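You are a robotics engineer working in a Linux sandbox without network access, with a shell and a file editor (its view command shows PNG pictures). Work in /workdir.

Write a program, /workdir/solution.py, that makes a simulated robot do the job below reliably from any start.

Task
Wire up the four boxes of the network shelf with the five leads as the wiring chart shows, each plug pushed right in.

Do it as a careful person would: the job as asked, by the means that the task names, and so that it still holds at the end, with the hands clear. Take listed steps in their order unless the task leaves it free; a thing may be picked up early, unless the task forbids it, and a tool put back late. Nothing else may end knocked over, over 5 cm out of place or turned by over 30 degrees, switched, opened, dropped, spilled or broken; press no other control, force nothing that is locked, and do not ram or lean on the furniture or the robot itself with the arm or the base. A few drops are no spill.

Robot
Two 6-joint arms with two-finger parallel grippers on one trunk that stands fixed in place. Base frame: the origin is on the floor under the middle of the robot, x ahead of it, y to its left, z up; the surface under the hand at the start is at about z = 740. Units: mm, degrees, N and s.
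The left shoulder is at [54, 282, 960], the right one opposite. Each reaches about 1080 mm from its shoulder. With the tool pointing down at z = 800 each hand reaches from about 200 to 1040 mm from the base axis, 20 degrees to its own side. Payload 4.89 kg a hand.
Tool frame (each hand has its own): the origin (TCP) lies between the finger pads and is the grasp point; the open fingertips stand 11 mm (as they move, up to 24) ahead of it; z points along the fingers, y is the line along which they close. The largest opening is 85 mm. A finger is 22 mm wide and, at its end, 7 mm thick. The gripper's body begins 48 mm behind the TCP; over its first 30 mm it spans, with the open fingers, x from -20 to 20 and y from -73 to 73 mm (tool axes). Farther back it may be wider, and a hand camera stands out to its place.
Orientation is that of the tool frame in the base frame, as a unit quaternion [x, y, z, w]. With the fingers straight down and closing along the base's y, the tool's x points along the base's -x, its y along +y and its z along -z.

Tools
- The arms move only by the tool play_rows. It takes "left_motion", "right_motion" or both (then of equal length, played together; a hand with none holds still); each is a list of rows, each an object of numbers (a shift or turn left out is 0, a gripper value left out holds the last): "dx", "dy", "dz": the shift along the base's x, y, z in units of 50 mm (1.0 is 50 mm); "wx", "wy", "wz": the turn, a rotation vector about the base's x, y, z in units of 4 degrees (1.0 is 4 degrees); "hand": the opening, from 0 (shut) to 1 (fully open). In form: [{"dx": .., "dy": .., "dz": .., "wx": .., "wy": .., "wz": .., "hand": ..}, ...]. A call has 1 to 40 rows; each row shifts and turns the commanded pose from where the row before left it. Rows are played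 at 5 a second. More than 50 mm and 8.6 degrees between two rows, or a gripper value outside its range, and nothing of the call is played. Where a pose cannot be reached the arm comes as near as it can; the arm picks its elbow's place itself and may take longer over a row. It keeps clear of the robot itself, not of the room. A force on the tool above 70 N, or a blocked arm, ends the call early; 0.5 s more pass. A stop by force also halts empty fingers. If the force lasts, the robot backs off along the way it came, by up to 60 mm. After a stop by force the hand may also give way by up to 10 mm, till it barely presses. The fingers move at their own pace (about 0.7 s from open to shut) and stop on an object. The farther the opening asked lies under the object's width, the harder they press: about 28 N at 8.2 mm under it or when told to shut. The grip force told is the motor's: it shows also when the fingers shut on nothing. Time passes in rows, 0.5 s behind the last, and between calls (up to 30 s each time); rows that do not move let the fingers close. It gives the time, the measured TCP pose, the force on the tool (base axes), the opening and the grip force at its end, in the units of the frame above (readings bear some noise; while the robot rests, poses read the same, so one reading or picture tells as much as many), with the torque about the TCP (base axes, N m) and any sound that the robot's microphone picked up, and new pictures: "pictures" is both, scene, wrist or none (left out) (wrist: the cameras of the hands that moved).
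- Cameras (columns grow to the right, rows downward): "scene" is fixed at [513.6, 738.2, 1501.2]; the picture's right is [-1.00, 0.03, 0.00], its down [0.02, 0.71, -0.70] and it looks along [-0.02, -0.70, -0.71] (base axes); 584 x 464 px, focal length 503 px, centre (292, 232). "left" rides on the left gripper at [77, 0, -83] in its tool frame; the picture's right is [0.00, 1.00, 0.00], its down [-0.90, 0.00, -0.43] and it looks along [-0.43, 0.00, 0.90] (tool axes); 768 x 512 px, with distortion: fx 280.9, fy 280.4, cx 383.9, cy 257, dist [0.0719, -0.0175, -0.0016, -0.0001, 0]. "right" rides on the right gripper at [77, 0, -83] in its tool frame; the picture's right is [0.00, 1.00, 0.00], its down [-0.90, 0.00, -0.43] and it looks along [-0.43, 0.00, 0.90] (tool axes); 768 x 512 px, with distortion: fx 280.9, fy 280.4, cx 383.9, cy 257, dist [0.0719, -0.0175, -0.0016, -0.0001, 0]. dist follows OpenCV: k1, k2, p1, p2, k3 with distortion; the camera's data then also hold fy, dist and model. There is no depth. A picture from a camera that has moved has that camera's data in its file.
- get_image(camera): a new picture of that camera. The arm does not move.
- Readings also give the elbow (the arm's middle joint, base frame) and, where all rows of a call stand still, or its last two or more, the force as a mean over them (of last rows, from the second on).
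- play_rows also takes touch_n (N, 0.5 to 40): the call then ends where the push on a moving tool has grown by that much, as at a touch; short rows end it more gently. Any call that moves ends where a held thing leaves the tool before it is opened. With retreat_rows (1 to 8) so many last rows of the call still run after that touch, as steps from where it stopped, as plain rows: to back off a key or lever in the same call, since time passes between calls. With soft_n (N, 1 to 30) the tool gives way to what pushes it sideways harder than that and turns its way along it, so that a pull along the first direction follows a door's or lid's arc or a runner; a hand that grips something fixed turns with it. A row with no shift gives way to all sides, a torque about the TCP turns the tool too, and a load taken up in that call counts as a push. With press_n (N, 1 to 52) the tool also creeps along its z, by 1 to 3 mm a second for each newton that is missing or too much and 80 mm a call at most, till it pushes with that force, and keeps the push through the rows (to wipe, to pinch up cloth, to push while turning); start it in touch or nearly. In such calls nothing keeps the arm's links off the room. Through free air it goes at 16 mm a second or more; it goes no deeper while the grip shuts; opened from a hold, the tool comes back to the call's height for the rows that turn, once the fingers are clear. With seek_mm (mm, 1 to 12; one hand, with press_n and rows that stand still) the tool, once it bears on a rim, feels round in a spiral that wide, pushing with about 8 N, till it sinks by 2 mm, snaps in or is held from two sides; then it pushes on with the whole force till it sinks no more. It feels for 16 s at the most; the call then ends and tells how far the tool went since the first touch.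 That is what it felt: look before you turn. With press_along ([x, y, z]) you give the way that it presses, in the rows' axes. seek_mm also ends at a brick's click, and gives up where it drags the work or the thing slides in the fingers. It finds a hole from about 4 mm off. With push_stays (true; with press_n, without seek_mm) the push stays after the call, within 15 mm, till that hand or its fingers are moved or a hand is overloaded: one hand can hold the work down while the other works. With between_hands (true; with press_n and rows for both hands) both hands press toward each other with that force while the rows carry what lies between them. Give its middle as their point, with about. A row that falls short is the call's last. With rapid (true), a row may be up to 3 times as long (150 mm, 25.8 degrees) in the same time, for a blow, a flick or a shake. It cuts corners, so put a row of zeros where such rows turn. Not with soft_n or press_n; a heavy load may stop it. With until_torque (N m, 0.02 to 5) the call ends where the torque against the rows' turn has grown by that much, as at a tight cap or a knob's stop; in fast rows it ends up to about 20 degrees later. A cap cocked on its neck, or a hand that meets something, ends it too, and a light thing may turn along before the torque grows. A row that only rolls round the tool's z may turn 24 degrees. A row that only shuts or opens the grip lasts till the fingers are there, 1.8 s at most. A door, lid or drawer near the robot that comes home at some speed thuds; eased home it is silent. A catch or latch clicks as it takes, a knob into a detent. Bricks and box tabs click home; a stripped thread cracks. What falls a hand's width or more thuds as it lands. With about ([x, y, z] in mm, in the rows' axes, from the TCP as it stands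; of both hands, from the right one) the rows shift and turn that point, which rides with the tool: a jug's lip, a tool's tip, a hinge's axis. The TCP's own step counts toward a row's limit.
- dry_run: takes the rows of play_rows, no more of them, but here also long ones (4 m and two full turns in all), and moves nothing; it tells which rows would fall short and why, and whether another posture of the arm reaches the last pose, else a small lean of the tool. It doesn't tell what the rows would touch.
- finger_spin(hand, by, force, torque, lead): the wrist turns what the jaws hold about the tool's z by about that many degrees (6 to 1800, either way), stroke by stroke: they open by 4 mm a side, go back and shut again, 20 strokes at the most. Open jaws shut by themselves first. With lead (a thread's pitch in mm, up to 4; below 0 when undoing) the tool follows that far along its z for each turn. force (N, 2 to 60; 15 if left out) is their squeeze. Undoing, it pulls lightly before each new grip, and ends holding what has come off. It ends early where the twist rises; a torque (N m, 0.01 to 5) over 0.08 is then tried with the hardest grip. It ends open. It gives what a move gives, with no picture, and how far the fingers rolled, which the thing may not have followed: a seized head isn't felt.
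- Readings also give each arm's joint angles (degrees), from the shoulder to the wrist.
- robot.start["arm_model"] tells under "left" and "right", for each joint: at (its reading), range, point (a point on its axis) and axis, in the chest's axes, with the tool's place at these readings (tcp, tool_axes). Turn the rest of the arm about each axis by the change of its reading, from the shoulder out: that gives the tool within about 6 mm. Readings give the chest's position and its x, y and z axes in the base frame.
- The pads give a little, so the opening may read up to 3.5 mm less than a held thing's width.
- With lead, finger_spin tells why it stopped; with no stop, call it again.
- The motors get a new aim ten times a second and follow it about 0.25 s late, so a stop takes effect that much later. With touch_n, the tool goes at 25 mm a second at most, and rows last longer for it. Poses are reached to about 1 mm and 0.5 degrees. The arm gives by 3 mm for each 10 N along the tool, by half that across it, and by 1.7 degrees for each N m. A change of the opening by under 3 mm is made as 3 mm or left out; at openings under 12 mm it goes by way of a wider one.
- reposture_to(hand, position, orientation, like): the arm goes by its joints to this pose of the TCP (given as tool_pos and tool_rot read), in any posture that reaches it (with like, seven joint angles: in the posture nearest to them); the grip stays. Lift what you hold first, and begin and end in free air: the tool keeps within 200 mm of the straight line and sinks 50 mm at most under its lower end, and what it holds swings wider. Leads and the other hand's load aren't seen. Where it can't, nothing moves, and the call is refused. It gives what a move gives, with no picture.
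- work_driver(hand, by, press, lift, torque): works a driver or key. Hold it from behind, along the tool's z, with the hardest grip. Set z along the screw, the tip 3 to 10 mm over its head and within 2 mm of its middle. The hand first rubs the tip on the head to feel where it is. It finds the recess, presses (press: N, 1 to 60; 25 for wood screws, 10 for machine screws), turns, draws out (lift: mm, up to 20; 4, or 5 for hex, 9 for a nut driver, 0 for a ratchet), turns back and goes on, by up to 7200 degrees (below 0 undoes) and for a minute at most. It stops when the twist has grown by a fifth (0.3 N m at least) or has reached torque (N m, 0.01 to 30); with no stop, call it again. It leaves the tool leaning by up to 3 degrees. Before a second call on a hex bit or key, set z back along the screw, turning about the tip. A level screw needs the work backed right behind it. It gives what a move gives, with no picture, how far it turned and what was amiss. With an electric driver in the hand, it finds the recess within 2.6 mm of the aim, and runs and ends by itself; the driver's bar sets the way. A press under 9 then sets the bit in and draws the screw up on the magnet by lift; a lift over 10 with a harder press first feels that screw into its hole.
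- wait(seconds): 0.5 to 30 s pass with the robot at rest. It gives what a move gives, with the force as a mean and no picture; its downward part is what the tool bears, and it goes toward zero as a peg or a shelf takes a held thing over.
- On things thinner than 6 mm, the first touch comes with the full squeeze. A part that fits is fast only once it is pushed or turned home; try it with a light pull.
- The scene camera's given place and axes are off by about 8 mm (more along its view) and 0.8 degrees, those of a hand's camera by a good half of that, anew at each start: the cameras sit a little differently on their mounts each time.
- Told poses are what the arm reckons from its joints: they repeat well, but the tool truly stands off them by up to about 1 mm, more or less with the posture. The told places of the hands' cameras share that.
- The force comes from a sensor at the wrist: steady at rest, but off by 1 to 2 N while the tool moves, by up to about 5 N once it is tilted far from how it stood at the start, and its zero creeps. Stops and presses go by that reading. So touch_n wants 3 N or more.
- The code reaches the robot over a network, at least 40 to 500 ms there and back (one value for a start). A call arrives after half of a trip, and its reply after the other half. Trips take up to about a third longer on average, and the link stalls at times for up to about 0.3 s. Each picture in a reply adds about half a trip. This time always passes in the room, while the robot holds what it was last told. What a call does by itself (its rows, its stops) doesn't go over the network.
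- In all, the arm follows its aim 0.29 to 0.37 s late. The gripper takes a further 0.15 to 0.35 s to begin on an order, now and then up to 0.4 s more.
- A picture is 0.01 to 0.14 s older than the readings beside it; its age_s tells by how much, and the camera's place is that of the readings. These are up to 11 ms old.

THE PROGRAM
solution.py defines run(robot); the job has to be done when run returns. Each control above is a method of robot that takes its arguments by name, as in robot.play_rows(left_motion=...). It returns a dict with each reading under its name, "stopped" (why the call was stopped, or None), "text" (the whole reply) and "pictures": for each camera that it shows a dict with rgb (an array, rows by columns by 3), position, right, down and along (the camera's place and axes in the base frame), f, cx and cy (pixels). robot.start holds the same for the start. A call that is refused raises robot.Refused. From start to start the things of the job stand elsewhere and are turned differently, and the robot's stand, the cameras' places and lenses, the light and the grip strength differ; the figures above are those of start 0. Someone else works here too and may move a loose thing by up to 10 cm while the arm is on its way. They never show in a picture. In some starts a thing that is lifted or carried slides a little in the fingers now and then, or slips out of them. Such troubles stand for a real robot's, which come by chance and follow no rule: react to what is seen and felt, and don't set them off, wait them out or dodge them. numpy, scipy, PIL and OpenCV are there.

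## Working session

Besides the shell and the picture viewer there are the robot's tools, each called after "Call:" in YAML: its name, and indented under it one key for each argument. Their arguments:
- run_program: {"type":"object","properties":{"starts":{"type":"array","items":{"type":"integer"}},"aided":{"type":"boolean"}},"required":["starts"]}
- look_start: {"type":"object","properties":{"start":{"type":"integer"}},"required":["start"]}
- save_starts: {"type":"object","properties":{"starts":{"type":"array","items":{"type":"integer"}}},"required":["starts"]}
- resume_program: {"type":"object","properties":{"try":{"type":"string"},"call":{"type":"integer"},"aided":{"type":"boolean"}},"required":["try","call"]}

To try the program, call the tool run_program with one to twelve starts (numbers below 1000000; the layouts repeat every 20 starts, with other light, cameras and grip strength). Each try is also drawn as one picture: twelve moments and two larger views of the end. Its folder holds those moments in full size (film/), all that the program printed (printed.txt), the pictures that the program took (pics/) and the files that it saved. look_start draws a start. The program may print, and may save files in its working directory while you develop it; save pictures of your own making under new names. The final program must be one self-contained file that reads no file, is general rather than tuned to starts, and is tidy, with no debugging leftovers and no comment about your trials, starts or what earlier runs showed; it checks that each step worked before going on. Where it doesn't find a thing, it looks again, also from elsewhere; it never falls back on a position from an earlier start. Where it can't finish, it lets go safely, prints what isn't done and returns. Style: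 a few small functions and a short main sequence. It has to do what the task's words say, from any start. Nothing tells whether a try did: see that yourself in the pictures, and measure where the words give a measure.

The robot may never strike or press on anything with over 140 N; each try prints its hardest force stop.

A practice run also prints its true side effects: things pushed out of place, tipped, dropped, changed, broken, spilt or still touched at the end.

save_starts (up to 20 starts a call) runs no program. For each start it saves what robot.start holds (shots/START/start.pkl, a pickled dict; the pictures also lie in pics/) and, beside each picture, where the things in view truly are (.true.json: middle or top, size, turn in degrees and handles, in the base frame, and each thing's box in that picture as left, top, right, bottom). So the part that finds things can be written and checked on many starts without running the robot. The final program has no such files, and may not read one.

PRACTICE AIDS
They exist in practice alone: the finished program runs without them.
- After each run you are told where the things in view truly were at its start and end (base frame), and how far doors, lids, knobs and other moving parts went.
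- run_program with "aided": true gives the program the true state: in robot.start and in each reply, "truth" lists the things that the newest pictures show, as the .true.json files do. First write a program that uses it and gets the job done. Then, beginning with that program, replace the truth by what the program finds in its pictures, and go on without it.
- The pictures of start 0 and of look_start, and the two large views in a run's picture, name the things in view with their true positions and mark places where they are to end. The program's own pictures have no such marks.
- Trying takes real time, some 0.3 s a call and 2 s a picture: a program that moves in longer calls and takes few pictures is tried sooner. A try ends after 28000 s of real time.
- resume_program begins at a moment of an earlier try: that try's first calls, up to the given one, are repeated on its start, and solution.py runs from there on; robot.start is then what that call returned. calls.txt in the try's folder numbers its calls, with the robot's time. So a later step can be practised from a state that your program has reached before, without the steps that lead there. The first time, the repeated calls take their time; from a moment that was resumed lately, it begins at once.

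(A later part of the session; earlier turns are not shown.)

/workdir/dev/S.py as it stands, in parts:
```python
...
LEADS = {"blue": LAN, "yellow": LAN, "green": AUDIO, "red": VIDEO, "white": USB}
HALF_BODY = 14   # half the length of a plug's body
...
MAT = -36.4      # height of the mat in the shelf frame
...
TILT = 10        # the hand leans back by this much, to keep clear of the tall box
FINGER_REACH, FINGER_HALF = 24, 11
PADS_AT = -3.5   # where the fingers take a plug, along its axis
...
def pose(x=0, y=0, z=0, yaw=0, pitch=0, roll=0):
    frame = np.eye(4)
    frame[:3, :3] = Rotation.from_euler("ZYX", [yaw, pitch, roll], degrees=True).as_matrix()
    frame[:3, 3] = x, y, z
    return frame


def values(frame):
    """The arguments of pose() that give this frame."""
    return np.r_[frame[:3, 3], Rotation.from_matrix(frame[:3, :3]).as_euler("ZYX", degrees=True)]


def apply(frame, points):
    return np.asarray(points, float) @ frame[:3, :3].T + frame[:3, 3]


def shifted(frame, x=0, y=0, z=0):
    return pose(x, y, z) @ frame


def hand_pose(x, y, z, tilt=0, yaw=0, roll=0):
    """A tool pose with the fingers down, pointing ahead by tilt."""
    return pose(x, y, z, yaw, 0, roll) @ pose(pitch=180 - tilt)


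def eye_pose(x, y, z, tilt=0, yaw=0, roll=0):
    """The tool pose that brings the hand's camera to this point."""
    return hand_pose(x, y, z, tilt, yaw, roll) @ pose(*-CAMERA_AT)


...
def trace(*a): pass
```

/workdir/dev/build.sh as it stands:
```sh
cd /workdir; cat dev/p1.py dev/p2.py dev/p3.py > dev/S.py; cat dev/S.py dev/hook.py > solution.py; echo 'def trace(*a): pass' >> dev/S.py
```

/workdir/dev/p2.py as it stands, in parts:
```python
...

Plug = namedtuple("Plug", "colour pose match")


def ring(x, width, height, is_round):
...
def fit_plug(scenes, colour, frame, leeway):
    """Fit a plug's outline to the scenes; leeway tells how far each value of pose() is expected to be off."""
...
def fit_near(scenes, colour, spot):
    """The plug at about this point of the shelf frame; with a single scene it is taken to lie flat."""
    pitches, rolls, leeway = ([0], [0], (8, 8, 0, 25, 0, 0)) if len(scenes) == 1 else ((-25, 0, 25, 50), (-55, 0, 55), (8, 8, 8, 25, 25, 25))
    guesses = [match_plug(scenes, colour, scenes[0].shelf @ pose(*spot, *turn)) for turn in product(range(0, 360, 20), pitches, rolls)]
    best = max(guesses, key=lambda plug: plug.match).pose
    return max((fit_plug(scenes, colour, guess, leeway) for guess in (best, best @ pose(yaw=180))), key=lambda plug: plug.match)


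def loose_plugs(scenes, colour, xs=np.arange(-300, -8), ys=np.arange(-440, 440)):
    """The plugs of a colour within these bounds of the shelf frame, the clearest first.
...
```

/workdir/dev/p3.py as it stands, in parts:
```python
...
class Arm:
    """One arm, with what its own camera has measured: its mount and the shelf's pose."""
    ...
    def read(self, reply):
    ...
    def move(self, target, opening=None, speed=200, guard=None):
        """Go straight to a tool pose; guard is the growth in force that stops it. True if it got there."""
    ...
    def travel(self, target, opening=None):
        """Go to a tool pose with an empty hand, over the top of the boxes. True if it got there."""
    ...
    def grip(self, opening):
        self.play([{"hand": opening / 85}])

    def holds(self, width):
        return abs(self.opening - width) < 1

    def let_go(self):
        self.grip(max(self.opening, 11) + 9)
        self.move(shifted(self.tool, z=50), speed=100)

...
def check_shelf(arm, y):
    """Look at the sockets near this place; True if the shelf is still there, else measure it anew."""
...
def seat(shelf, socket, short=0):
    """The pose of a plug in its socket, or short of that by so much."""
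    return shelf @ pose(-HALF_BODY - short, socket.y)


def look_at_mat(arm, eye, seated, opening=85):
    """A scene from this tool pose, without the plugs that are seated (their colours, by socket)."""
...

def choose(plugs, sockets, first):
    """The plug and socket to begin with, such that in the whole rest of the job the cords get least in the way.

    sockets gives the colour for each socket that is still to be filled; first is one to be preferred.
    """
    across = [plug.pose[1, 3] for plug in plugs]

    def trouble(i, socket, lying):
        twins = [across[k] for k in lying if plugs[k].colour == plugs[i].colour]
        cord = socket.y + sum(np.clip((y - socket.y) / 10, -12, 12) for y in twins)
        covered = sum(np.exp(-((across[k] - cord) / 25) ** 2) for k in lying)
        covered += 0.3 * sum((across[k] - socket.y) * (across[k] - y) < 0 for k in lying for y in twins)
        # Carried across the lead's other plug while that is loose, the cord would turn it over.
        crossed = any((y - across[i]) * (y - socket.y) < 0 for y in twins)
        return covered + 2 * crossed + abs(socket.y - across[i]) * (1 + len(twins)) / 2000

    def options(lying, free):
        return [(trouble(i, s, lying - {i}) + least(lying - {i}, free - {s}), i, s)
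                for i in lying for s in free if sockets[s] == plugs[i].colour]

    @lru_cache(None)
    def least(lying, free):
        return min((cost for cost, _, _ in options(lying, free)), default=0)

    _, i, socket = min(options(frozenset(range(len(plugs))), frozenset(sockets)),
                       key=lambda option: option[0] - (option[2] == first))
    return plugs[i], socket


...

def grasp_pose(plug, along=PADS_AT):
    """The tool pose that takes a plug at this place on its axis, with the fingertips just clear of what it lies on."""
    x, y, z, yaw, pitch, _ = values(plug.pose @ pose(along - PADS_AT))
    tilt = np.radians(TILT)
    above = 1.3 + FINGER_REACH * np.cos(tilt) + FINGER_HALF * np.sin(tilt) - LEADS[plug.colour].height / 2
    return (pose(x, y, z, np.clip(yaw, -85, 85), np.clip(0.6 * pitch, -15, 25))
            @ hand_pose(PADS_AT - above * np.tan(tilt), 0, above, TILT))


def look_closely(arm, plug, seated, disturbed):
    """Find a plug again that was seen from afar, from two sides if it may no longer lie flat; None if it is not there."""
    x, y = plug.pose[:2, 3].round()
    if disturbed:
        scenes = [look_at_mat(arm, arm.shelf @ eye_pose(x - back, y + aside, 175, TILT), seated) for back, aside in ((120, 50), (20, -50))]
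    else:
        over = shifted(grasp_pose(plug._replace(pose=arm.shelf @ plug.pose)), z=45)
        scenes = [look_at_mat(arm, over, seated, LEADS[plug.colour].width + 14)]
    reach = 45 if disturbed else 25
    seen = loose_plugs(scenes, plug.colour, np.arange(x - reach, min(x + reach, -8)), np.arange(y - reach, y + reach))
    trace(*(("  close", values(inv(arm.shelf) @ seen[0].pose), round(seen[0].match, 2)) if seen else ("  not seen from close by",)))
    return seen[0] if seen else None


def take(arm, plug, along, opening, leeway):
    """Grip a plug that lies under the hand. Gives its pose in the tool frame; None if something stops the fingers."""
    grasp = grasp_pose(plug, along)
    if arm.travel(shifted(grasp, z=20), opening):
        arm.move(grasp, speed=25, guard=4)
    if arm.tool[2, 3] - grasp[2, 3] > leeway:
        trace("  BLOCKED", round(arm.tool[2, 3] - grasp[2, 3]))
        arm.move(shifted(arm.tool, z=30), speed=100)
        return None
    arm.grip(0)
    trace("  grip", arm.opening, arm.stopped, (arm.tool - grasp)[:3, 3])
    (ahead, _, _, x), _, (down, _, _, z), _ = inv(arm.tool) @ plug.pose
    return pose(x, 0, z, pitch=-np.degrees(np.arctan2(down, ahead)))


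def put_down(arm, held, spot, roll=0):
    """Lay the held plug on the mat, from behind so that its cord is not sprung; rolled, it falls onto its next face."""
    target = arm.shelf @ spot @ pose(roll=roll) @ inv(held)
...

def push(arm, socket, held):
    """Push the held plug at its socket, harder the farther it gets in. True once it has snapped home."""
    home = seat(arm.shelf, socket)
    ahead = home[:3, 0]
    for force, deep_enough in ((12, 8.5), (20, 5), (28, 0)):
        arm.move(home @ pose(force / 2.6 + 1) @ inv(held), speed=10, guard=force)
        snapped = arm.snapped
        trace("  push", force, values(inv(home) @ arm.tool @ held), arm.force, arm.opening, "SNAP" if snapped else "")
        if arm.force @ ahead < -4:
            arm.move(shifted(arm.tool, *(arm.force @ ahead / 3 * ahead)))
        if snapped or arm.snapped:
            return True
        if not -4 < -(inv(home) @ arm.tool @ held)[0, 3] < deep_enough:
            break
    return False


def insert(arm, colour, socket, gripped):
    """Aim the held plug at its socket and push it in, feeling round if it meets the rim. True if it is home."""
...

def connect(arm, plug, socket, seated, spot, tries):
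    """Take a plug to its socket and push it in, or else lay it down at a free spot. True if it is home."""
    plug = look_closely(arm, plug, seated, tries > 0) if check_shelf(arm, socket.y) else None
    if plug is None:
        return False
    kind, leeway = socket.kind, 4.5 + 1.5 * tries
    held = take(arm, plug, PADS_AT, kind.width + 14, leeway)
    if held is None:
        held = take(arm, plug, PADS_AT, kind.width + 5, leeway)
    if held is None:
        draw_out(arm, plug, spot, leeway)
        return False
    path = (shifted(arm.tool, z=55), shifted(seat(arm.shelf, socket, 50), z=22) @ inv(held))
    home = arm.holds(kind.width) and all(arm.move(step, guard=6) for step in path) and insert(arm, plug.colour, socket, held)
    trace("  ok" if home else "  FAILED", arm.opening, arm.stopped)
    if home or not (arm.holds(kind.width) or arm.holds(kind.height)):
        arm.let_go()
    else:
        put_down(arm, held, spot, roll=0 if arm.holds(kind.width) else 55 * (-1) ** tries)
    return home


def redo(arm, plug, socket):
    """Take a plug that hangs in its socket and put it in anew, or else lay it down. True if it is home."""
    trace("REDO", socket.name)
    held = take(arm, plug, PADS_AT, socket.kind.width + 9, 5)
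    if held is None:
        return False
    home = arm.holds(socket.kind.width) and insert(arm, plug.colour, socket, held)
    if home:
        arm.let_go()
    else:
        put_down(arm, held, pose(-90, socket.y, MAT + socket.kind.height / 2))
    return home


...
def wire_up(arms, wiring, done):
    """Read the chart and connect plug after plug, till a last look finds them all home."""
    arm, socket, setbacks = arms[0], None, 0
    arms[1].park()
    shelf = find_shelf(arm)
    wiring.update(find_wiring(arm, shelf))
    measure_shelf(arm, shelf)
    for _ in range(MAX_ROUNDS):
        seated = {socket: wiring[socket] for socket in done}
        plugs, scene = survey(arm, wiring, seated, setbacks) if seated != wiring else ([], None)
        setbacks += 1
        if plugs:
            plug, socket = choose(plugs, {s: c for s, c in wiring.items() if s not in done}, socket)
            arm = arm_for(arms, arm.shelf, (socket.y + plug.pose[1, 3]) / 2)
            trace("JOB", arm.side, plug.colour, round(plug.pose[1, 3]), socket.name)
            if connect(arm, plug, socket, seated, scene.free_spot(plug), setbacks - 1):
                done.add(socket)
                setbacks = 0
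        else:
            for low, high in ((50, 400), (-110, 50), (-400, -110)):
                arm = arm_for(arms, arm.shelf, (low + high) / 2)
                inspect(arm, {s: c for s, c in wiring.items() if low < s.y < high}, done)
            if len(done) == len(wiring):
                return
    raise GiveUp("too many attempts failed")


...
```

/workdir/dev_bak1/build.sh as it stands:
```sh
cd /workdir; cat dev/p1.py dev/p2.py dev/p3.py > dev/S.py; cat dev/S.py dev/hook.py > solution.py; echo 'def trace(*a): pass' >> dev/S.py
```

```bash
cd /workdir && cp -r dev dev_bak2 && python - <<'E'
import re
s=open('dev/p3.py').read()
a=s.index('def grasp_pose('); b=s.index('def push(')
new='''def grasp_pose(plug, along=PADS_AT):
    """The tool pose that takes a plug at this place on its axis, the fingertips just clear of what it lies on.

    The thin sleeve and cord behind the body are taken upright and lower.
    """
    x, y, z, yaw, pitch, _ = values(plug.pose @ pose(along - PADS_AT))
    tilt, clear = (TILT, 1.3) if along > -HALF_BODY else (0, 0.3)
    cos, sin = np.cos(np.radians(tilt)), np.sin(np.radians(tilt))
    above = clear + FINGER_REACH * cos + FINGER_HALF * sin - LEADS[plug.colour].height / 2
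    return (pose(x, y, z, np.clip(yaw, -85, 85), np.clip(0.6 * pitch, -15, 25))
            @ hand_pose(PADS_AT - above * sin / cos, 0, above, tilt))


def find_again(scenes, plug, reach):
    """The plug that these scenes show within reach of where this one was seen; None if there is none."""
    x, y = apply(inv(scenes[0].shelf), plug.pose[:3, 3])[:2].round()
    seen = loose_plugs(scenes, plug.colour, np.arange(x - reach, min(x + reach, -8)), np.arange(y - reach, y + reach))
    trace("  close", *[f"{values(inv(scenes[0].shelf) @ p.pose)} {p.match:.2f};" for p in seen])
    return max(seen, key=lambda other: other.match - norm((other.pose - plug.pose)[:2, 3]) / 200, default=None)


def look_closely(arm, plug, seated, disturbed):
    """Measure a plug that was seen from afar, first from two sides if it may not lie flat; None if it is gone."""
    kind = LEADS[plug.colour]
    if disturbed:
        x, y, _ = apply(inv(arm.shelf), plug.pose[:3, 3])
        scenes = [look_at_mat(arm, arm.shelf @ eye_pose(x - back, y + aside, 175, TILT), seated)
                  for back, aside in ((120, 50), (20, -50))]
        raised = find_again(scenes, plug, 45)
        if raised is None:
            return None
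        x, y, _, yaw, _, _ = values(inv(arm.shelf) @ raised.pose)
        plug = fit_plug(scenes, plug.colour, arm.shelf @ pose(x, y, MAT + kind.height / 2, yaw), FLAT)
        trace("  flat", round(plug.match, 2))
        if raised.match > plug.match + 0.05:
            return raised._replace(pose=shifted(raised.pose, z=-1.3))
    return find_again([look_at_mat(arm, shifted(grasp_pose(plug), z=45), seated, kind.width + 14)], plug, 25)


def take(arm, plug, along, opening, leeway):
    """Grip a plug that lies under the hand. Gives its pose in the tool frame; None if the fingers are stopped."""
    grasp = grasp_pose(plug, along)
    if arm.travel(shifted(grasp, z=20), opening):
        arm.move(grasp, speed=25, guard=4)
    if arm.tool[2, 3] - grasp[2, 3] > leeway:
        trace("  BLOCKED", round(arm.tool[2, 3] - grasp[2, 3]))
        arm.move(shifted(arm.tool, z=30), speed=100)
        return None
    arm.grip(0)
    trace("  grip", arm.opening, arm.stopped, (arm.tool - grasp)[:3, 3])
    (ahead, _, _, x), _, (down, _, _, z), _ = inv(arm.tool) @ plug.pose
    return pose(x, 0, z, pitch=-np.degrees(np.arctan2(down, ahead)))


def lift(arm, held):
    """Raise the held plug above the sockets; if it catches under something, draw it back first. True if free."""
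    for back in (0, 35):
        if back:
            trace("  SNAG")
            arm.move(shifted(arm.tool @ held @ pose(-back) @ inv(held), z=-3), guard=6)
        if arm.move(shifted(arm.tool, z=arm.shelf[2, 3] + 45 - arm.tool[2, 3]), guard=6):
            return True
    return False


def put_down(arm, held, spot, roll=0):
    """Lay the held plug down, from behind so that its cord is not sprung; rolled, it falls onto its next face."""
    target = arm.shelf @ spot @ pose(roll=roll) @ inv(held)
    trace("  PUT DOWN", values(spot), roll)
    if lift(arm, held) and arm.move(shifted(target, x=-35, z=55), guard=6):
        arm.move(shifted(target, z=25), guard=6)
    arm.move(shifted(arm.tool, z=target[2, 3] - arm.tool[2, 3]), guard=4)
    arm.let_go()


def draw_out(arm, plug, spot, leeway):
    """Take a plug that is hemmed in by its sleeve or its cord, draw it back and lay it at a free spot."""
    trace("  DRAW OUT")
    for along in (-27, -45):
        held = take(arm, plug, along, 16, leeway)
        if held is not None:
            if arm.opening > 2:
                arm.move(plug.pose @ pose(-35, 0, 6) @ inv(held), guard=6)
                return put_down(arm, held, spot)
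            arm.let_go()


'''
s=s[:a]+new+s[b:]
a=s.index('def connect('); b=s.index('def redo(')
new='''def connect(arm, plug, socket, seated, spot, tries):
    """Take a plug to its socket and push it in, or else lay it down at a free spot. True if it is home."""
    if not check_shelf(arm, socket.y):
        return False
    plug = look_closely(arm, plug._replace(pose=arm.shelf @ plug.pose), seated, tries > 0)
    if plug is None:
        return False
    kind, leeway = socket.kind, 4.5 + 2.5 * (tries % 3)
    held = take(arm, plug, PADS_AT, kind.width + 14, leeway)
    if held is None:
        held = take(arm, plug, PADS_AT, kind.width + 5, leeway)
    if held is None:
        draw_out(arm, plug, spot, leeway)
        return False
    home = (arm.holds(kind.width) and lift(arm, held)
            and arm.move(shifted(seat(arm.shelf, socket, 50), z=22) @ inv(held), guard=6)
            and insert(arm, plug.colour, socket, held))
    trace("  ok" if home else "  FAILED", arm.opening, arm.stopped)
    if home or not kind.height - 1 < arm.opening < kind.width + 6:
        arm.let_go()
    else:
        on_edge = arm.holds(kind.height) and not arm.holds(kind.width)
        put_down(arm, held, spot, roll=55 * (-1) ** tries if on_edge else 0)
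    return home


'''
s=s[:a]+new+s[b:]
s=s.replace('''def choose(plugs, sockets, first):
    """The plug and socket to begin with, such that in the whole rest of the job the cords get least in the way.

    sockets gives the colour for each socket that is still to be filled; first is one to be preferred.
    """''','''def choose(plugs, sockets, last, setbacks):
    """The plug and socket to begin with, such that in the whole rest of the job the cords get least in the way.

    sockets gives the colour for each socket that is still to be filled. The last one tried comes
    first again, unless it keeps failing.
    """''')
s=s.replace('''    _, i, socket = min(options(frozenset(range(len(plugs))), frozenset(sockets)),
                       key=lambda option: option[0] - (option[2] == first))''','''    again = 10 if setbacks % 6 == 5 else -1
    _, i, socket = min(options(frozenset(range(len(plugs))), frozenset(sockets)),
                       key=lambda option: option[0] + again * (option[2] == last))''')
s=s.replace("if s not in done}, socket)","if s not in done}, socket, setbacks - 1)")
open('dev/p3.py','w').write(s)
s=open('dev/p2.py').read()
s=s.replace('''Plug = namedtuple("Plug", "colour pose match")
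''','''Plug = namedtuple("Plug", "colour pose match")
FLAT, RAISED = (8, 8, 0, 25, 0, 0), (8, 8, 8, 25, 25, 25)   # how far a guess at a plug's pose may be off
''')
s=s.replace('''([0], [0], (8, 8, 0, 25, 0, 0)) if len(scenes) == 1 else ((-25, 0, 25, 50), (-55, 0, 55), (8, 8, 8, 25, 25, 25))''','''([0], [0], FLAT) if len(scenes) == 1 else ((-25, 0, 25, 50), (-55, 0, 55), RAISED)''')
open('dev/p2.py','w').write(s)
E
cat > dev/drop.py <<'E'
_move = Arm.move
_RNG = {}
def _drop_move(self, target, opening=None, speed=200, guard=None):
    if "r" not in _RNG:
        _RNG["r"] = np.random.default_rng(int(self.robot.start["pictures"]["scene"]["rgb"].sum()) + 1)
        _RNG["n"] = 0
    rng = _RNG["r"]
    import sys
    f1, f2 = sys._getframe(1).f_code.co_name, sys._getframe(2).f_code.co_name
    if self.squeeze > 10 and (f1 == "connect" or f1 == "lift" and f2 == "connect") and _RNG["n"] < 4:
        far = norm((target - self.tool)[:3, 3])
        lift = f1 == "lift"
        if rng.random() < (0.03 if lift else min(far / 330, 0.6)):
            _RNG["n"] += 1
            f = rng.uniform(0.15, 1)
            d = values(inv(self.tool) @ target)
            part = self.tool @ pose(*(d * f))
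            _move(self, part, opening, speed, guard)
            trace("  DROP", round(f, 2), "lift" if lift else "carry")
            self.grip(self.opening + 5)
            self.grip(0)
            return lift
    return _move(self, target, opening, speed, guard)
Arm.move = _drop_move
E
sh dev/build.sh; python -c "import solution"; cat dev/short.py; grep -n "shelf\[2, 3\] + 45" dev/p3.py; rm -f log.txt
```

```text
import sys,re,glob
# compact log: skips jobs that went well
for run in sorted(sum([glob.glob(f'runs/{a}*') for a in sys.argv[1:]],[])):
    jobs=[[]]
    for l in open(run+'/log.txt'):
        m=re.match(r'\[(\d+) (\d+)s p(\d+)\] +(.*)',l.rstrip())
        if not m: continue
        c,t,p,b=m.groups(); b=re.sub(r' +',' ',b).replace('[ ','[').replace(' ]',']').replace('. ',' ').replace('.]',']')
        if b.startswith('survey'):
            if b=='survey': jobs[-1].append(f'(none p{p})')
            continue
        if b.startswith('JOB'):
            w=b.split(); jobs.append([f'c{c} p{p} {w[1][0]} {w[2]} {w[3]}:']); continue
        if b.startswith('track'):
            if int(b.split()[-1])<2: jobs[-1].append('notrack')
            continue
        if b.startswith('calibrate') or (b.startswith('seated') and 'FREE' not in b and float(b.split()[-1])>.6): continue
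        if b.startswith('push'):
            m=re.match(r'push (\d+) \[(\S+)',b); b={'12':'a','20':'b','28':'c'}.get(m[1],'d')+('!' if 'SNAP' in b else f'{float(m[2]):.0f}')
        if b.startswith('close'):
            v=[float(x) for x in re.findall(r'-?[\d.]+',b)]; b='at(%d,%d,%d y%d p%d r%d %.2f)'%tuple(v)
        if b.startswith('grip'):
            v=b.rstrip(']').split(); b=f'grip{v[1]}'+(f' z{v[-1]}' if abs(float(v[-1]))>1 else '')
        if b.startswith('PUT DOWN'):
            v=[float(x) for x in re.findall(r'-?[\d.]+',b)]; b='PUT(%d,%d r%d)'%(v[0],v[1],v[-1])
        if b.startswith('FAILED'): b=b[:34]
        if b.startswith('HEARD'): b='~'+b[6:16]
        if b.startswith('ok'): b='ok'
        jobs[-1].append(b[:70])
    print('==',run[5:])
    for j in jobs:
        s=' '.join(j)
        s=re.sub(r'^(c\d+ p\d+ . \w+ \S+) at\([^)]*\) grip\S+ DROP (\S+) \w+ FAILED \S+ None',r'\1 DROP \2',s).replace('held ','').replace('BLOCKED ','B')
        if s and not re.fullmatch(r'[^:]*: at\([^)]*\) grip\S+ \[[^]]*\] (a-?\d+ b!|a!) ok',s): print(s)
274:        if arm.move(shifted(arm.tool, z=arm.shelf[2, 3] + 45 - arm.tool[2, 3]), guard=6):
```

Call:
run_program:
  starts: [20,21,22,23,24,25,26,27,28,29]

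```text
start 20: the program ran to its end; ended at 566 s after 290 calls; force stops 0; side effects: none; picture: runs/014_start20/film.png
truly, at the start (base frame, mm): blue network lead middle [454.0, 170.0, 750.0]; blue network plug middle [559.0, 206.0, 754.0], turned -90.0 degrees; blue network plug middle [559.0, 134.0, 754.0], turned -90.0 degrees; yellow network lead middle [454.0, 310.0, 750.0]; yellow network plug middle [559.0, 346.0, 754.0], turned -90.0 degrees; yellow network plug middle [559.0, 274.0, 754.0], turned -90.0 degrees; green audio lead middle [454.0, 29.0, 750.0]; green audio plug middle [560.0, 66.0, 753.0], turned -90.0 degrees; green audio plug middle [560.0, -6.0, 753.0], turned -90.0 degrees; red video lead middle [454.0, -250.0, 750.0]; red video plug middle [557.0, -214.0, 753.0], turned -90.0 degrees; red video plug middle [557.0, -286.0, 753.0], turned -90.0 degrees; white usb lead middle [454.0, -111.0, 750.0]; white usb plug middle [557.0, -74.0, 752.0], turned -90.0 degrees; white usb plug middle [557.0, -146.0, 752.0], turned -90.0 degrees; network shelf middle [675.0, 30.0, 798.0], turned -90.0 degrees
truly, at the end (base frame, mm): blue network lead middle [509.0, 204.0, 766.0]; blue network plug middle [611.0, 273.0, 784.0], turned -90.0 degrees; blue network plug middle [611.0, 145.0, 784.0], turned -90.0 degrees; yellow network lead middle [512.0, 133.0, 768.0]; yellow network plug middle [611.0, 213.0, 784.0], turned -90.0 degrees; yellow network plug middle [612.0, 54.0, 784.0], turned -90.0 degrees; green audio lead middle [530.0, -79.0, 777.0]; green audio plug middle [614.0, -179.0, 784.0], turned -90.0 degrees; green audio plug middle [613.0, 18.0, 784.0], turned -89.0 degrees; red video lead middle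 [526.0, -135.0, 772.0]; red video plug middle [610.0, -17.0, 784.0], turned -89.0 degrees; red video plug middle [612.0, -250.0, 784.0], turned -90.0 degrees; white usb lead middle [515.0, -131.0, 766.0]; white usb plug middle [611.0, -53.0, 784.0], turned -90.0 degrees; white usb plug middle [612.0, -214.0, 784.0], turned -90.0 degrees; teal t-shirt middle [758.0, 623.0, 784.0], its own corners (two of the hem, then the upper outer ends) [[750.0, 717.0, 743.0], [777.0, 613.0, 742.0], [629.0, 704.0, 752.0], [817.0, 692.0, 741.0]], the middle of its top edge [726.0, 513.0, 744.0], 12% lying open
All ten plugs are home.

start 21: the program ran to its end; ended at 542 s after 288 calls; force stops 0; side effects: none; picture: runs/014_start21/film.png
truly, at the start (base frame, mm): blue network lead middle [404.0, 121.0, 750.0]; blue network plug middle [511.0, 156.0, 754.0], turned -91.0 degrees; blue network plug middle [510.0, 84.0, 754.0], turned -91.0 degrees; yellow network lead middle [406.0, 261.0, 750.0]; yellow network plug middle [512.0, 296.0, 754.0], turned -91.0 degrees; yellow network plug middle [511.0, 224.0, 754.0], turned -91.0 degrees; green audio lead middle [403.0, -19.0, 750.0]; green audio plug middle [509.0, 16.0, 753.0], turned -91.0 degrees; green audio plug middle [508.0, -56.0, 753.0], turned -91.0 degrees; red video lead middle [399.0, -298.0, 750.0]; red video plug middle [503.0, -264.0, 753.0], turned -91.0 degrees; red video plug middle [502.0, -336.0, 753.0], turned -91.0 degrees; white usb lead middle [401.0, -159.0, 750.0]; white usb plug middle [505.0, -124.0, 752.0], turned -91.0 degrees; white usb plug middle [504.0, -196.0, 752.0], turned -91.0 degrees; network shelf middle [624.0, -21.0, 798.0], turned -91.0 degrees
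truly, at the end (base frame, mm): blue network lead middle [460.0, 155.0, 766.0]; blue network plug middle [563.0, 222.0, 784.0], turned -90.0 degrees; blue network plug middle [562.0, 94.0, 784.0], turned -90.0 degrees; yellow network lead middle [462.0, 83.0, 768.0]; yellow network plug middle [562.0, 162.0, 784.0], turned -90.0 degrees; yellow network plug middle [561.0, 3.0, 784.0], turned -90.0 degrees; green audio lead middle [477.0, -128.0, 777.0]; green audio plug middle [560.0, -230.0, 784.0], turned -91.0 degrees; green audio plug middle [561.0, -32.0, 784.0], turned -90.0 degrees; red video lead middle [472.0, -184.0, 772.0]; red video plug middle [558.0, -67.0, 784.0], turned -90.0 degrees; red video plug middle [557.0, -301.0, 784.0], turned -91.0 degrees; white usb lead middle [461.0, -180.0, 766.0]; white usb plug middle [558.0, -103.0, 784.0], turned -90.0 degrees; white usb plug middle [557.0, -265.0, 784.0], turned -91.0 degrees; teal t-shirt middle [708.0, 573.0, 784.0], its own corners (two of the hem, then the upper outer ends) [[700.0, 667.0, 743.0], [727.0, 563.0, 742.0], [579.0, 654.0, 752.0], [767.0, 642.0, 741.0]], the middle of its top edge [676.0, 463.0, 744.0], 12% lying open
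All ten plugs are home.

start 22: the program ran to its end; ended at 585 s after 285 calls; force stops 0; side effects: none; picture: runs/014_start22/film.png
truly, at the start (base frame, mm): blue network lead middle [552.0, 125.0, 750.0]; blue network plug middle [659.0, 159.0, 754.0], turned -91.0 degrees; blue network plug middle [658.0, 87.0, 754.0], turned -91.0 degrees; yellow network lead middle [554.0, 265.0, 750.0]; yellow network plug middle [661.0, 299.0, 754.0], turned -91.0 degrees; yellow network plug middle [660.0, 227.0, 754.0], turned -91.0 degrees; green audio lead middle [550.0, -16.0, 750.0]; green audio plug middle [657.0, 19.0, 753.0], turned -91.0 degrees; green audio plug middle [656.0, -53.0, 753.0], turned -91.0 degrees; red video lead middle [546.0, -295.0, 750.0]; red video plug middle [651.0, -261.0, 753.0], turned -91.0 degrees; red video plug middle [650.0, -333.0, 753.0], turned -91.0 degrees; white usb lead middle [548.0, -156.0, 750.0]; white usb plug middle [653.0, -121.0, 752.0], turned -91.0 degrees; white usb plug middle [652.0, -193.0, 752.0], turned -91.0 degrees; black project board middle [647.0, -17.0, 751.0], turned -91.0 degrees
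truly, at the end (base frame, mm): blue network lead middle [608.0, 159.0, 766.0]; blue network plug middle [711.0, 225.0, 784.0], turned -91.0 degrees; blue network plug middle [709.0, 97.0, 784.0], turned -91.0 degrees; yellow network lead middle [609.0, 88.0, 768.0]; yellow network plug middle [710.0, 165.0, 784.0], turned -91.0 degrees; yellow network plug middle [708.0, 6.0, 784.0], turned -91.0 degrees; green audio lead middle [623.0, -124.0, 777.0]; green audio plug middle [705.0, -227.0, 784.0], turned -91.0 degrees; green audio plug middle [708.0, -29.0, 784.0], turned -90.0 degrees; red video lead middle [618.0, -180.0, 772.0]; red video plug middle [705.0, -64.0, 784.0], turned -90.0 degrees; red video plug middle [702.0, -298.0, 784.0], turned -91.0 degrees; white usb lead middle [607.0, -176.0, 766.0]; white usb plug middle [704.0, -100.0, 784.0], turned -91.0 degrees; white usb plug middle [702.0, -262.0, 784.0], turned -91.0 degrees
All ten plugs are home.

start 23: the program ran to its end; ended at 659 s after 336 calls; force stops 0; side effects: none; picture: runs/014_start23/film.png
truly, at the start (base frame, mm): blue network lead middle [554.0, 170.0, 750.0]; blue network plug middle [659.0, 206.0, 754.0], turned -90.0 degrees; blue network plug middle [659.0, 134.0, 754.0], turned -90.0 degrees; yellow network lead middle [554.0, 310.0, 750.0]; yellow network plug middle [659.0, 346.0, 754.0], turned -90.0 degrees; yellow network plug middle [659.0, 274.0, 754.0], turned -90.0 degrees; green audio lead middle [554.0, 29.0, 750.0]; green audio plug middle [660.0, 66.0, 753.0], turned -90.0 degrees; green audio plug middle [660.0, -6.0, 753.0], turned -90.0 degrees; red video lead middle [554.0, -250.0, 750.0]; red video plug middle [657.0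, -214.0, 753.0], turned -90.0 degrees; red video plug middle [657.0, -286.0, 753.0], turned -90.0 degrees; white usb lead middle [554.0, -111.0, 750.0]; white usb plug middle [657.0, -74.0, 752.0], turned -90.0 degrees; white usb plug middle [657.0, -146.0, 752.0], turned -90.0 degrees; network shelf middle [775.0, 30.0, 798.0], turned -90.0 degrees
truly, at the end (base frame, mm): blue network lead middle [705.0, 206.0, 847.0]; blue network plug middle [717.0, 146.0, 784.0], turned -91.0 degrees; yellow network lead middle [618.0, 135.0, 766.0]; yellow network plug middle [718.0, 213.0, 784.0], turned -90.0 degrees; yellow network plug middle [717.0, 54.0, 784.0], turned -90.0 degrees; green audio lead middle [633.0, -77.0, 777.0]; green audio plug middle [716.0, -178.0, 784.0], turned -91.0 degrees; green audio plug middle [717.0, 19.0, 784.0], turned -90.0 degrees; red video lead middle [628.0, -133.0, 772.0]; red video plug middle [714.0, -16.0, 784.0], turned -90.0 degrees; white usb lead middle [617.0, -131.0, 766.0]; white usb plug middle [714.0, -52.0, 784.0], turned -90.0 degrees; white usb plug middle [713.0, -214.0, 784.0], turned -90.0 degrees
All ten plugs are home.

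start 24: the program ran to its end; ended at 502 s after 288 calls; force stops 0; side effects: none; picture: runs/014_start24/film.png
truly, at the start (base frame, mm): blue network lead middle [454.0, 20.0, 750.0]; blue network plug middle [559.0, 56.0, 754.0], turned -90.0 degrees; blue network plug middle [559.0, -16.0, 754.0], turned -90.0 degrees; yellow network lead middle [454.0, 160.0, 750.0]; yellow network plug middle [559.0, 196.0, 754.0], turned -90.0 degrees; yellow network plug middle [559.0, 124.0, 754.0], turned -90.0 degrees; green audio lead middle [454.0, -121.0, 750.0]; green audio plug middle [560.0, -84.0, 753.0], turned -90.0 degrees; green audio plug middle [560.0, -156.0, 753.0], turned -90.0 degrees; red video lead middle [454.0, -400.0, 750.0]; red video plug middle [557.0, -364.0, 753.0], turned -90.0 degrees; red video plug middle [557.0, -436.0, 753.0], turned -90.0 degrees; white usb lead middle [454.0, -261.0, 750.0]; white usb plug middle [557.0, -224.0, 752.0], turned -90.0 degrees; white usb plug middle [557.0, -296.0, 752.0], turned -90.0 degrees; network shelf middle [675.0, -120.0, 798.0], turned -90.0 degrees
truly, at the end (base frame, mm): blue network lead middle [509.0, 55.0, 766.0]; blue network plug middle [610.0, 123.0, 784.0], turned -90.0 degrees; blue network plug middle [611.0, -5.0, 784.0], turned -90.0 degrees; yellow network lead middle [512.0, -17.0, 768.0]; yellow network plug middle [611.0, 63.0, 784.0], turned -90.0 degrees; yellow network plug middle [611.0, -96.0, 784.0], turned -90.0 degrees; green audio lead middle [529.0, -228.0, 777.0]; green audio plug middle [612.0, -329.0, 784.0], turned -90.0 degrees; green audio plug middle [612.0, -131.0, 784.0], turned -89.0 degrees; red video lead middle [525.0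, -284.0, 772.0]; red video plug middle [610.0, -166.0, 784.0], turned -89.0 degrees; red video plug middle [611.0, -400.0, 784.0], turned -90.0 degrees; white usb lead middle [514.0, -281.0, 766.0]; white usb plug middle [610.0, -202.0, 784.0], turned -90.0 degrees; white usb plug middle [611.0, -364.0, 784.0], turned -90.0 degrees; teal t-shirt middle [758.0, 473.0, 784.0], its own corners (two of the hem, then the upper outer ends) [[750.0, 567.0, 743.0], [777.0, 463.0, 742.0], [629.0, 554.0, 752.0], [817.0, 542.0, 741.0]], the middle of its top edge [726.0, 363.0, 744.0], 12% lying open
All ten plugs are home.

start 25: the program ran to its end; ended at 557 s after 284 calls; force stops 0; side effects: none; picture: runs/014_start25/film.png
truly, at the start (base frame, mm): blue network lead middle [599.0, 167.0, 750.0]; blue network plug middle [705.0, 204.0, 754.0], turned -89.0 degrees; blue network plug middle [706.0, 132.0, 754.0], turned -89.0 degrees; yellow network lead middle [598.0, 307.0, 750.0]; yellow network plug middle [703.0, 344.0, 754.0], turned -89.0 degrees; yellow network plug middle [704.0, 272.0, 754.0], turned -89.0 degrees; green audio lead middle [602.0, 26.0, 750.0]; green audio plug middle [707.0, 64.0, 753.0], turned -89.0 degrees; green audio plug middle [708.0, -8.0, 753.0], turned -89.0 degrees; red video lead middle [605.0, -253.0, 750.0]; red video plug middle [709.0, -216.0, 753.0], turned -89.0 degrees; red video plug middle [710.0, -288.0, 753.0], turned -89.0 degrees; white usb lead middle [604.0, -114.0, 750.0]; white usb plug middle [707.0, -76.0, 752.0], turned -89.0 degrees; white usb plug middle [708.0, -148.0, 752.0], turned -89.0 degrees; black project board middle [698.0, 28.0, 751.0], turned -89.0 degrees
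truly, at the end (base frame, mm): blue network lead middle [655.0, 202.0, 766.0]; blue network plug middle [755.0, 271.0, 784.0], turned -89.0 degrees; blue network plug middle [758.0, 143.0, 784.0], turned -89.0 degrees; yellow network lead middle [659.0, 130.0, 768.0]; yellow network plug middle [756.0, 211.0, 784.0], turned -89.0 degrees; yellow network plug middle [760.0, 52.0, 784.0], turned -89.0 degrees; green audio lead middle [680.0, -81.0, 777.0]; green audio plug middle [765.0, -180.0, 784.0], turned -89.0 degrees; green audio plug middle [761.0, 17.0, 784.0], turned -88.0 degrees; red video lead middle [687.0, -135.0, 775.0]; red video plug middle [764.0, -251.0, 784.0], turned -90.0 degrees; red video plug middle [759.0, -18.0, 784.0], turned -88.0 degrees; white usb lead middle [666.0, -133.0, 765.0]; white usb plug middle [760.0, -53.0, 784.0], turned -89.0 degrees; white usb plug middle [764.0, -215.0, 784.0], turned -89.0 degrees
All ten plugs are home.

start 26: the program ran to its end; ended at 592 s after 287 calls; force stops 0; side effects: none; picture: runs/014_start26/film.png
truly, at the start (base frame, mm): blue network lead middle [404.0, 120.0, 750.0]; blue network plug middle [509.0, 156.0, 754.0], turned -90.0 degrees; blue network plug middle [509.0, 84.0, 754.0], turned -90.0 degrees; yellow network lead middle [404.0, 260.0, 750.0]; yellow network plug middle [509.0, 296.0, 754.0], turned -90.0 degrees; yellow network plug middle [509.0, 224.0, 754.0], turned -90.0 degrees; green audio lead middle [404.0, -21.0, 750.0]; green audio plug middle [510.0, 16.0, 753.0], turned -90.0 degrees; green audio plug middle [510.0, -56.0, 753.0], turned -90.0 degrees; red video lead middle [404.0, -300.0, 750.0]; red video plug middle [507.0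, -264.0, 753.0], turned -90.0 degrees; red video plug middle [507.0, -336.0, 753.0], turned -90.0 degrees; white usb lead middle [404.0, -161.0, 750.0]; white usb plug middle [507.0, -124.0, 752.0], turned -90.0 degrees; white usb plug middle [507.0, -196.0, 752.0], turned -90.0 degrees; network shelf middle [625.0, -20.0, 798.0], turned -90.0 degrees
truly, at the end (base frame, mm): blue network lead middle [460.0, 154.0, 766.0]; blue network plug middle [561.0, 222.0, 784.0], turned -90.0 degrees; blue network plug middle [562.0, 94.0, 784.0], turned -90.0 degrees; yellow network lead middle [462.0, 83.0, 768.0]; yellow network plug middle [561.0, 162.0, 784.0], turned -90.0 degrees; yellow network plug middle [562.0, 3.0, 784.0], turned -90.0 degrees; green audio lead middle [480.0, -129.0, 777.0]; green audio plug middle [564.0, -230.0, 784.0], turned -90.0 degrees; green audio plug middle [563.0, -32.0, 784.0], turned -89.0 degrees; red video lead middle [476.0, -185.0, 772.0]; red video plug middle [561.0, -67.0, 784.0], turned -89.0 degrees; red video plug middle [562.0, -301.0, 784.0], turned -90.0 degrees; white usb lead middle [465.0, -182.0, 766.0]; white usb plug middle [561.0, -103.0, 784.0], turned -90.0 degrees; white usb plug middle [562.0, -265.0, 784.0], turned -90.0 degrees; teal t-shirt middle [708.0, 573.0, 784.0], its own corners (two of the hem, then the upper outer ends) [[700.0, 667.0, 743.0], [727.0, 563.0, 742.0], [579.0, 654.0, 752.0], [767.0, 642.0, 741.0]], the middle of its top edge [676.0, 463.0, 744.0], 12% lying open
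All ten plugs are home.

start 27: the program ran to its end; ended at 508 s after 284 calls; force stops 0; side effects: none; picture: runs/014_start27/film.png
truly, at the start (base frame, mm): blue network lead middle [554.0, 120.0, 750.0]; blue network plug middle [659.0, 156.0, 754.0], turned -90.0 degrees; blue network plug middle [659.0, 84.0, 754.0], turned -90.0 degrees; yellow network lead middle [554.0, 260.0, 750.0]; yellow network plug middle [659.0, 296.0, 754.0], turned -90.0 degrees; yellow network plug middle [659.0, 224.0, 754.0], turned -90.0 degrees; green audio lead middle [554.0, -21.0, 750.0]; green audio plug middle [660.0, 16.0, 753.0], turned -90.0 degrees; green audio plug middle [660.0, -56.0, 753.0], turned -90.0 degrees; red video lead middle [554.0, -300.0, 750.0]; red video plug middle [657.0, -264.0, 753.0], turned -90.0 degrees; red video plug middle [657.0, -336.0, 753.0], turned -90.0 degrees; white usb lead middle [554.0, -161.0, 750.0]; white usb plug middle [657.0, -124.0, 752.0], turned -90.0 degrees; white usb plug middle [657.0, -196.0, 752.0], turned -90.0 degrees; black project board middle [650.0, -20.0, 751.0], turned -90.0 degrees
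truly, at the end (base frame, mm): blue network lead middle [609.0, 155.0, 766.0]; blue network plug middle [711.0, 223.0, 784.0], turned -90.0 degrees; blue network plug middle [711.0, 95.0, 784.0], turned -90.0 degrees; yellow network lead middle [612.0, 83.0, 768.0]; yellow network plug middle [711.0, 163.0, 784.0], turned -90.0 degrees; yellow network plug middle [711.0, 4.0, 784.0], turned -90.0 degrees; green audio lead middle [629.0, -128.0, 777.0]; green audio plug middle [713.0, -229.0, 784.0], turned -90.0 degrees; green audio plug middle [712.0, -31.0, 784.0], turned -89.0 degrees; red video lead middle [625.0, -184.0, 772.0]; red video plug middle [710.0, -66.0, 784.0], turned -90.0 degrees; red video plug middle [711.0, -300.0, 784.0], turned -90.0 degrees; white usb lead middle [614.0, -180.0, 766.0]; white usb plug middle [710.0, -102.0, 784.0], turned -90.0 degrees; white usb plug middle [710.0, -264.0, 784.0], turned -90.0 degrees
All ten plugs are home.

start 28: the program ran to its end; ended at 527 s after 287 calls; force stops 0; side effects: none; picture: runs/014_start28/film.png
truly, at the start (base frame, mm): blue network lead middle [554.0, 170.0, 750.0]; blue network plug middle [659.0, 206.0, 754.0], turned -90.0 degrees; blue network plug middle [659.0, 134.0, 754.0], turned -90.0 degrees; yellow network lead middle [554.0, 310.0, 750.0]; yellow network plug middle [659.0, 346.0, 754.0], turned -90.0 degrees; yellow network plug middle [659.0, 274.0, 754.0], turned -90.0 degrees; green audio lead middle [554.0, 29.0, 750.0]; green audio plug middle [660.0, 66.0, 753.0], turned -90.0 degrees; green audio plug middle [660.0, -6.0, 753.0], turned -90.0 degrees; red video lead middle [554.0, -250.0, 750.0]; red video plug middle [657.0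, -214.0, 753.0], turned -90.0 degrees; red video plug middle [657.0, -286.0, 753.0], turned -90.0 degrees; white usb lead middle [554.0, -111.0, 750.0]; white usb plug middle [657.0, -74.0, 752.0], turned -90.0 degrees; white usb plug middle [657.0, -146.0, 752.0], turned -90.0 degrees; black project board middle [650.0, 30.0, 751.0], turned -90.0 degrees
truly, at the end (base frame, mm): blue network lead middle [610.0, 204.0, 766.0]; blue network plug middle [711.0, 272.0, 784.0], turned -90.0 degrees; blue network plug middle [712.0, 144.0, 784.0], turned -90.0 degrees; yellow network lead middle [612.0, 133.0, 768.0]; yellow network plug middle [711.0, 212.0, 784.0], turned -90.0 degrees; yellow network plug middle [712.0, 53.0, 784.0], turned -90.0 degrees; green audio lead middle [619.0, -81.0, 769.0]; green audio plug middle [713.0, 18.0, 784.0], turned -89.0 degrees; green audio plug middle [715.0, -179.0, 784.0], turned -90.0 degrees; red video lead middle [632.0, -137.0, 778.0]; red video plug middle [713.0, -250.0, 784.0], turned -90.0 degrees; red video plug middle [711.0, -16.0, 784.0], turned -89.0 degrees; white usb lead middle [617.0, -124.0, 766.0]; white usb plug middle [711.0, -52.0, 784.0], turned -90.0 degrees; white usb plug middle [712.0, -214.0, 784.0], turned -90.0 degrees
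All ten plugs are home.

start 29: the program ran to its end; ended at 539 s after 286 calls; force stops 0; side effects: none; picture: runs/014_start29/film.png
truly, at the start (base frame, mm): blue network lead middle [465.0, 167.0, 750.0]; blue network plug middle [570.0, 204.0, 754.0], turned -90.0 degrees; blue network plug middle [571.0, 132.0, 754.0], turned -90.0 degrees; yellow network lead middle [464.0, 307.0, 750.0]; yellow network plug middle [570.0, 344.0, 754.0], turned -90.0 degrees; yellow network plug middle [570.0, 272.0, 754.0], turned -90.0 degrees; green audio lead middle [465.0, 27.0, 750.0]; green audio plug middle [572.0, 64.0, 753.0], turned -90.0 degrees; green audio plug middle [572.0, -8.0, 753.0], turned -90.0 degrees; red video lead middle [467.0, -252.0, 750.0]; red video plug middle [570.0, -216.0, 753.0], turned -90.0 degrees; red video plug middle [571.0, -288.0, 753.0], turned -90.0 degrees; white usb lead middle [466.0, -113.0, 750.0]; white usb plug middle [570.0, -76.0, 752.0], turned -90.0 degrees; white usb plug middle [570.0, -148.0, 752.0], turned -90.0 degrees; network shelf middle [687.0, 28.0, 798.0], turned -90.0 degrees
truly, at the end (base frame, mm): blue network lead middle [520.0, 202.0, 766.0]; blue network plug middle [621.0, 270.0, 784.0], turned -89.0 degrees; blue network plug middle [622.0, 143.0, 784.0], turned -89.0 degrees; yellow network lead middle [523.0, 131.0, 768.0]; yellow network plug middle [622.0, 211.0, 784.0], turned -89.0 degrees; yellow network plug middle [623.0, 52.0, 784.0], turned -90.0 degrees; green audio lead middle [541.0, -81.0, 777.0]; green audio plug middle [626.0, -181.0, 784.0], turned -90.0 degrees; green audio plug middle [624.0, 17.0, 784.0], turned -89.0 degrees; red video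 lead middle [537.0, -137.0, 772.0]; red video plug middle [622.0, -19.0, 784.0], turned -89.0 degrees; red video plug middle [624.0, -252.0, 784.0], turned -90.0 degrees; white usb lead middle [527.0, -133.0, 766.0]; white usb plug middle [622.0, -55.0, 784.0], turned -89.0 degrees; white usb plug middle [624.0, -216.0, 784.0], turned -90.0 degrees; teal t-shirt middle [758.0, 623.0, 784.0], its own corners (two of the hem, then the upper outer ends) [[750.0, 717.0, 743.0], [777.0, 613.0, 742.0], [629.0, 704.0, 752.0], [817.0, 692.0, 741.0]], the middle of its top edge [726.0, 513.0, 744.0], 12% lying open
All ten plugs are home.
```

```bash
cd /workdir && sed -i 's/v=\[float(x) for x in re.findall(r.-?\[\\d.\]+.,b)\]; b=.at(%d,%d,%d y%d p%d r%d %.2f).%tuple(v)/v=[float(x) for x in re.findall(r"-?[\\d.]+",b)]; b="at(%d,%d,%d y%d p%d r%d %.2f)"%tuple(v[:7]) if v else "notseen"/' dev/short.py && python dev/short.py 014
```

```text
== 014_start20
c218 p50 l blue 178: at(-64,178,-29 y0 p0 r0 0.89) grip15.1 notrack [1 0.2 -2.5] a-10 [0.8 0.1 0.5] a-4 b! ok
== 014_start21
== 014_start22
== 014_start23
c217 p50 l blue 179: at(-64,177,-29 y-1 p0 r0 0.91) grip15.1 [-2.5 1 -16] FAILED 15.1 None PUT(-80,154 r0)
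c241 p54 l blue 156: at(-68,155,-28 y-3 p1 r3 0.93) flat 0.9 at(-67,155,-29 y-3 p0 r0 0.91) grip14.9 [-1 0.3 -5.5] a-11 [-1 0.1 -2] a-9 [-1 0.2 -2.5] a-12 [0 0 0] a-5 b1 c! ok
c282 p63 l yellow 242: notrack at(-125,241,-29 y60 p0 r0 0.73) grip15.1 [-2 0.8 7.5] a-6 b-6 [-2 0.3 2.5] a-4 b! ok
== 014_start24
c215 p50 l blue 179: at(-63,177,-29 y-1 p0 r0 0.92) grip15.1 [-0 0.2 -4] a-10 [-0 0.1 -2] a-4 b! ok
== 014_start25
c215 p50 l blue 178: at(-64,177,-29 y0 p0 r0 0.90) grip14.7 notrack [0.6 0.1 -1.5] a-4 b! ok
== 014_start26
== 014_start27
== 014_start28
== 014_start29
```

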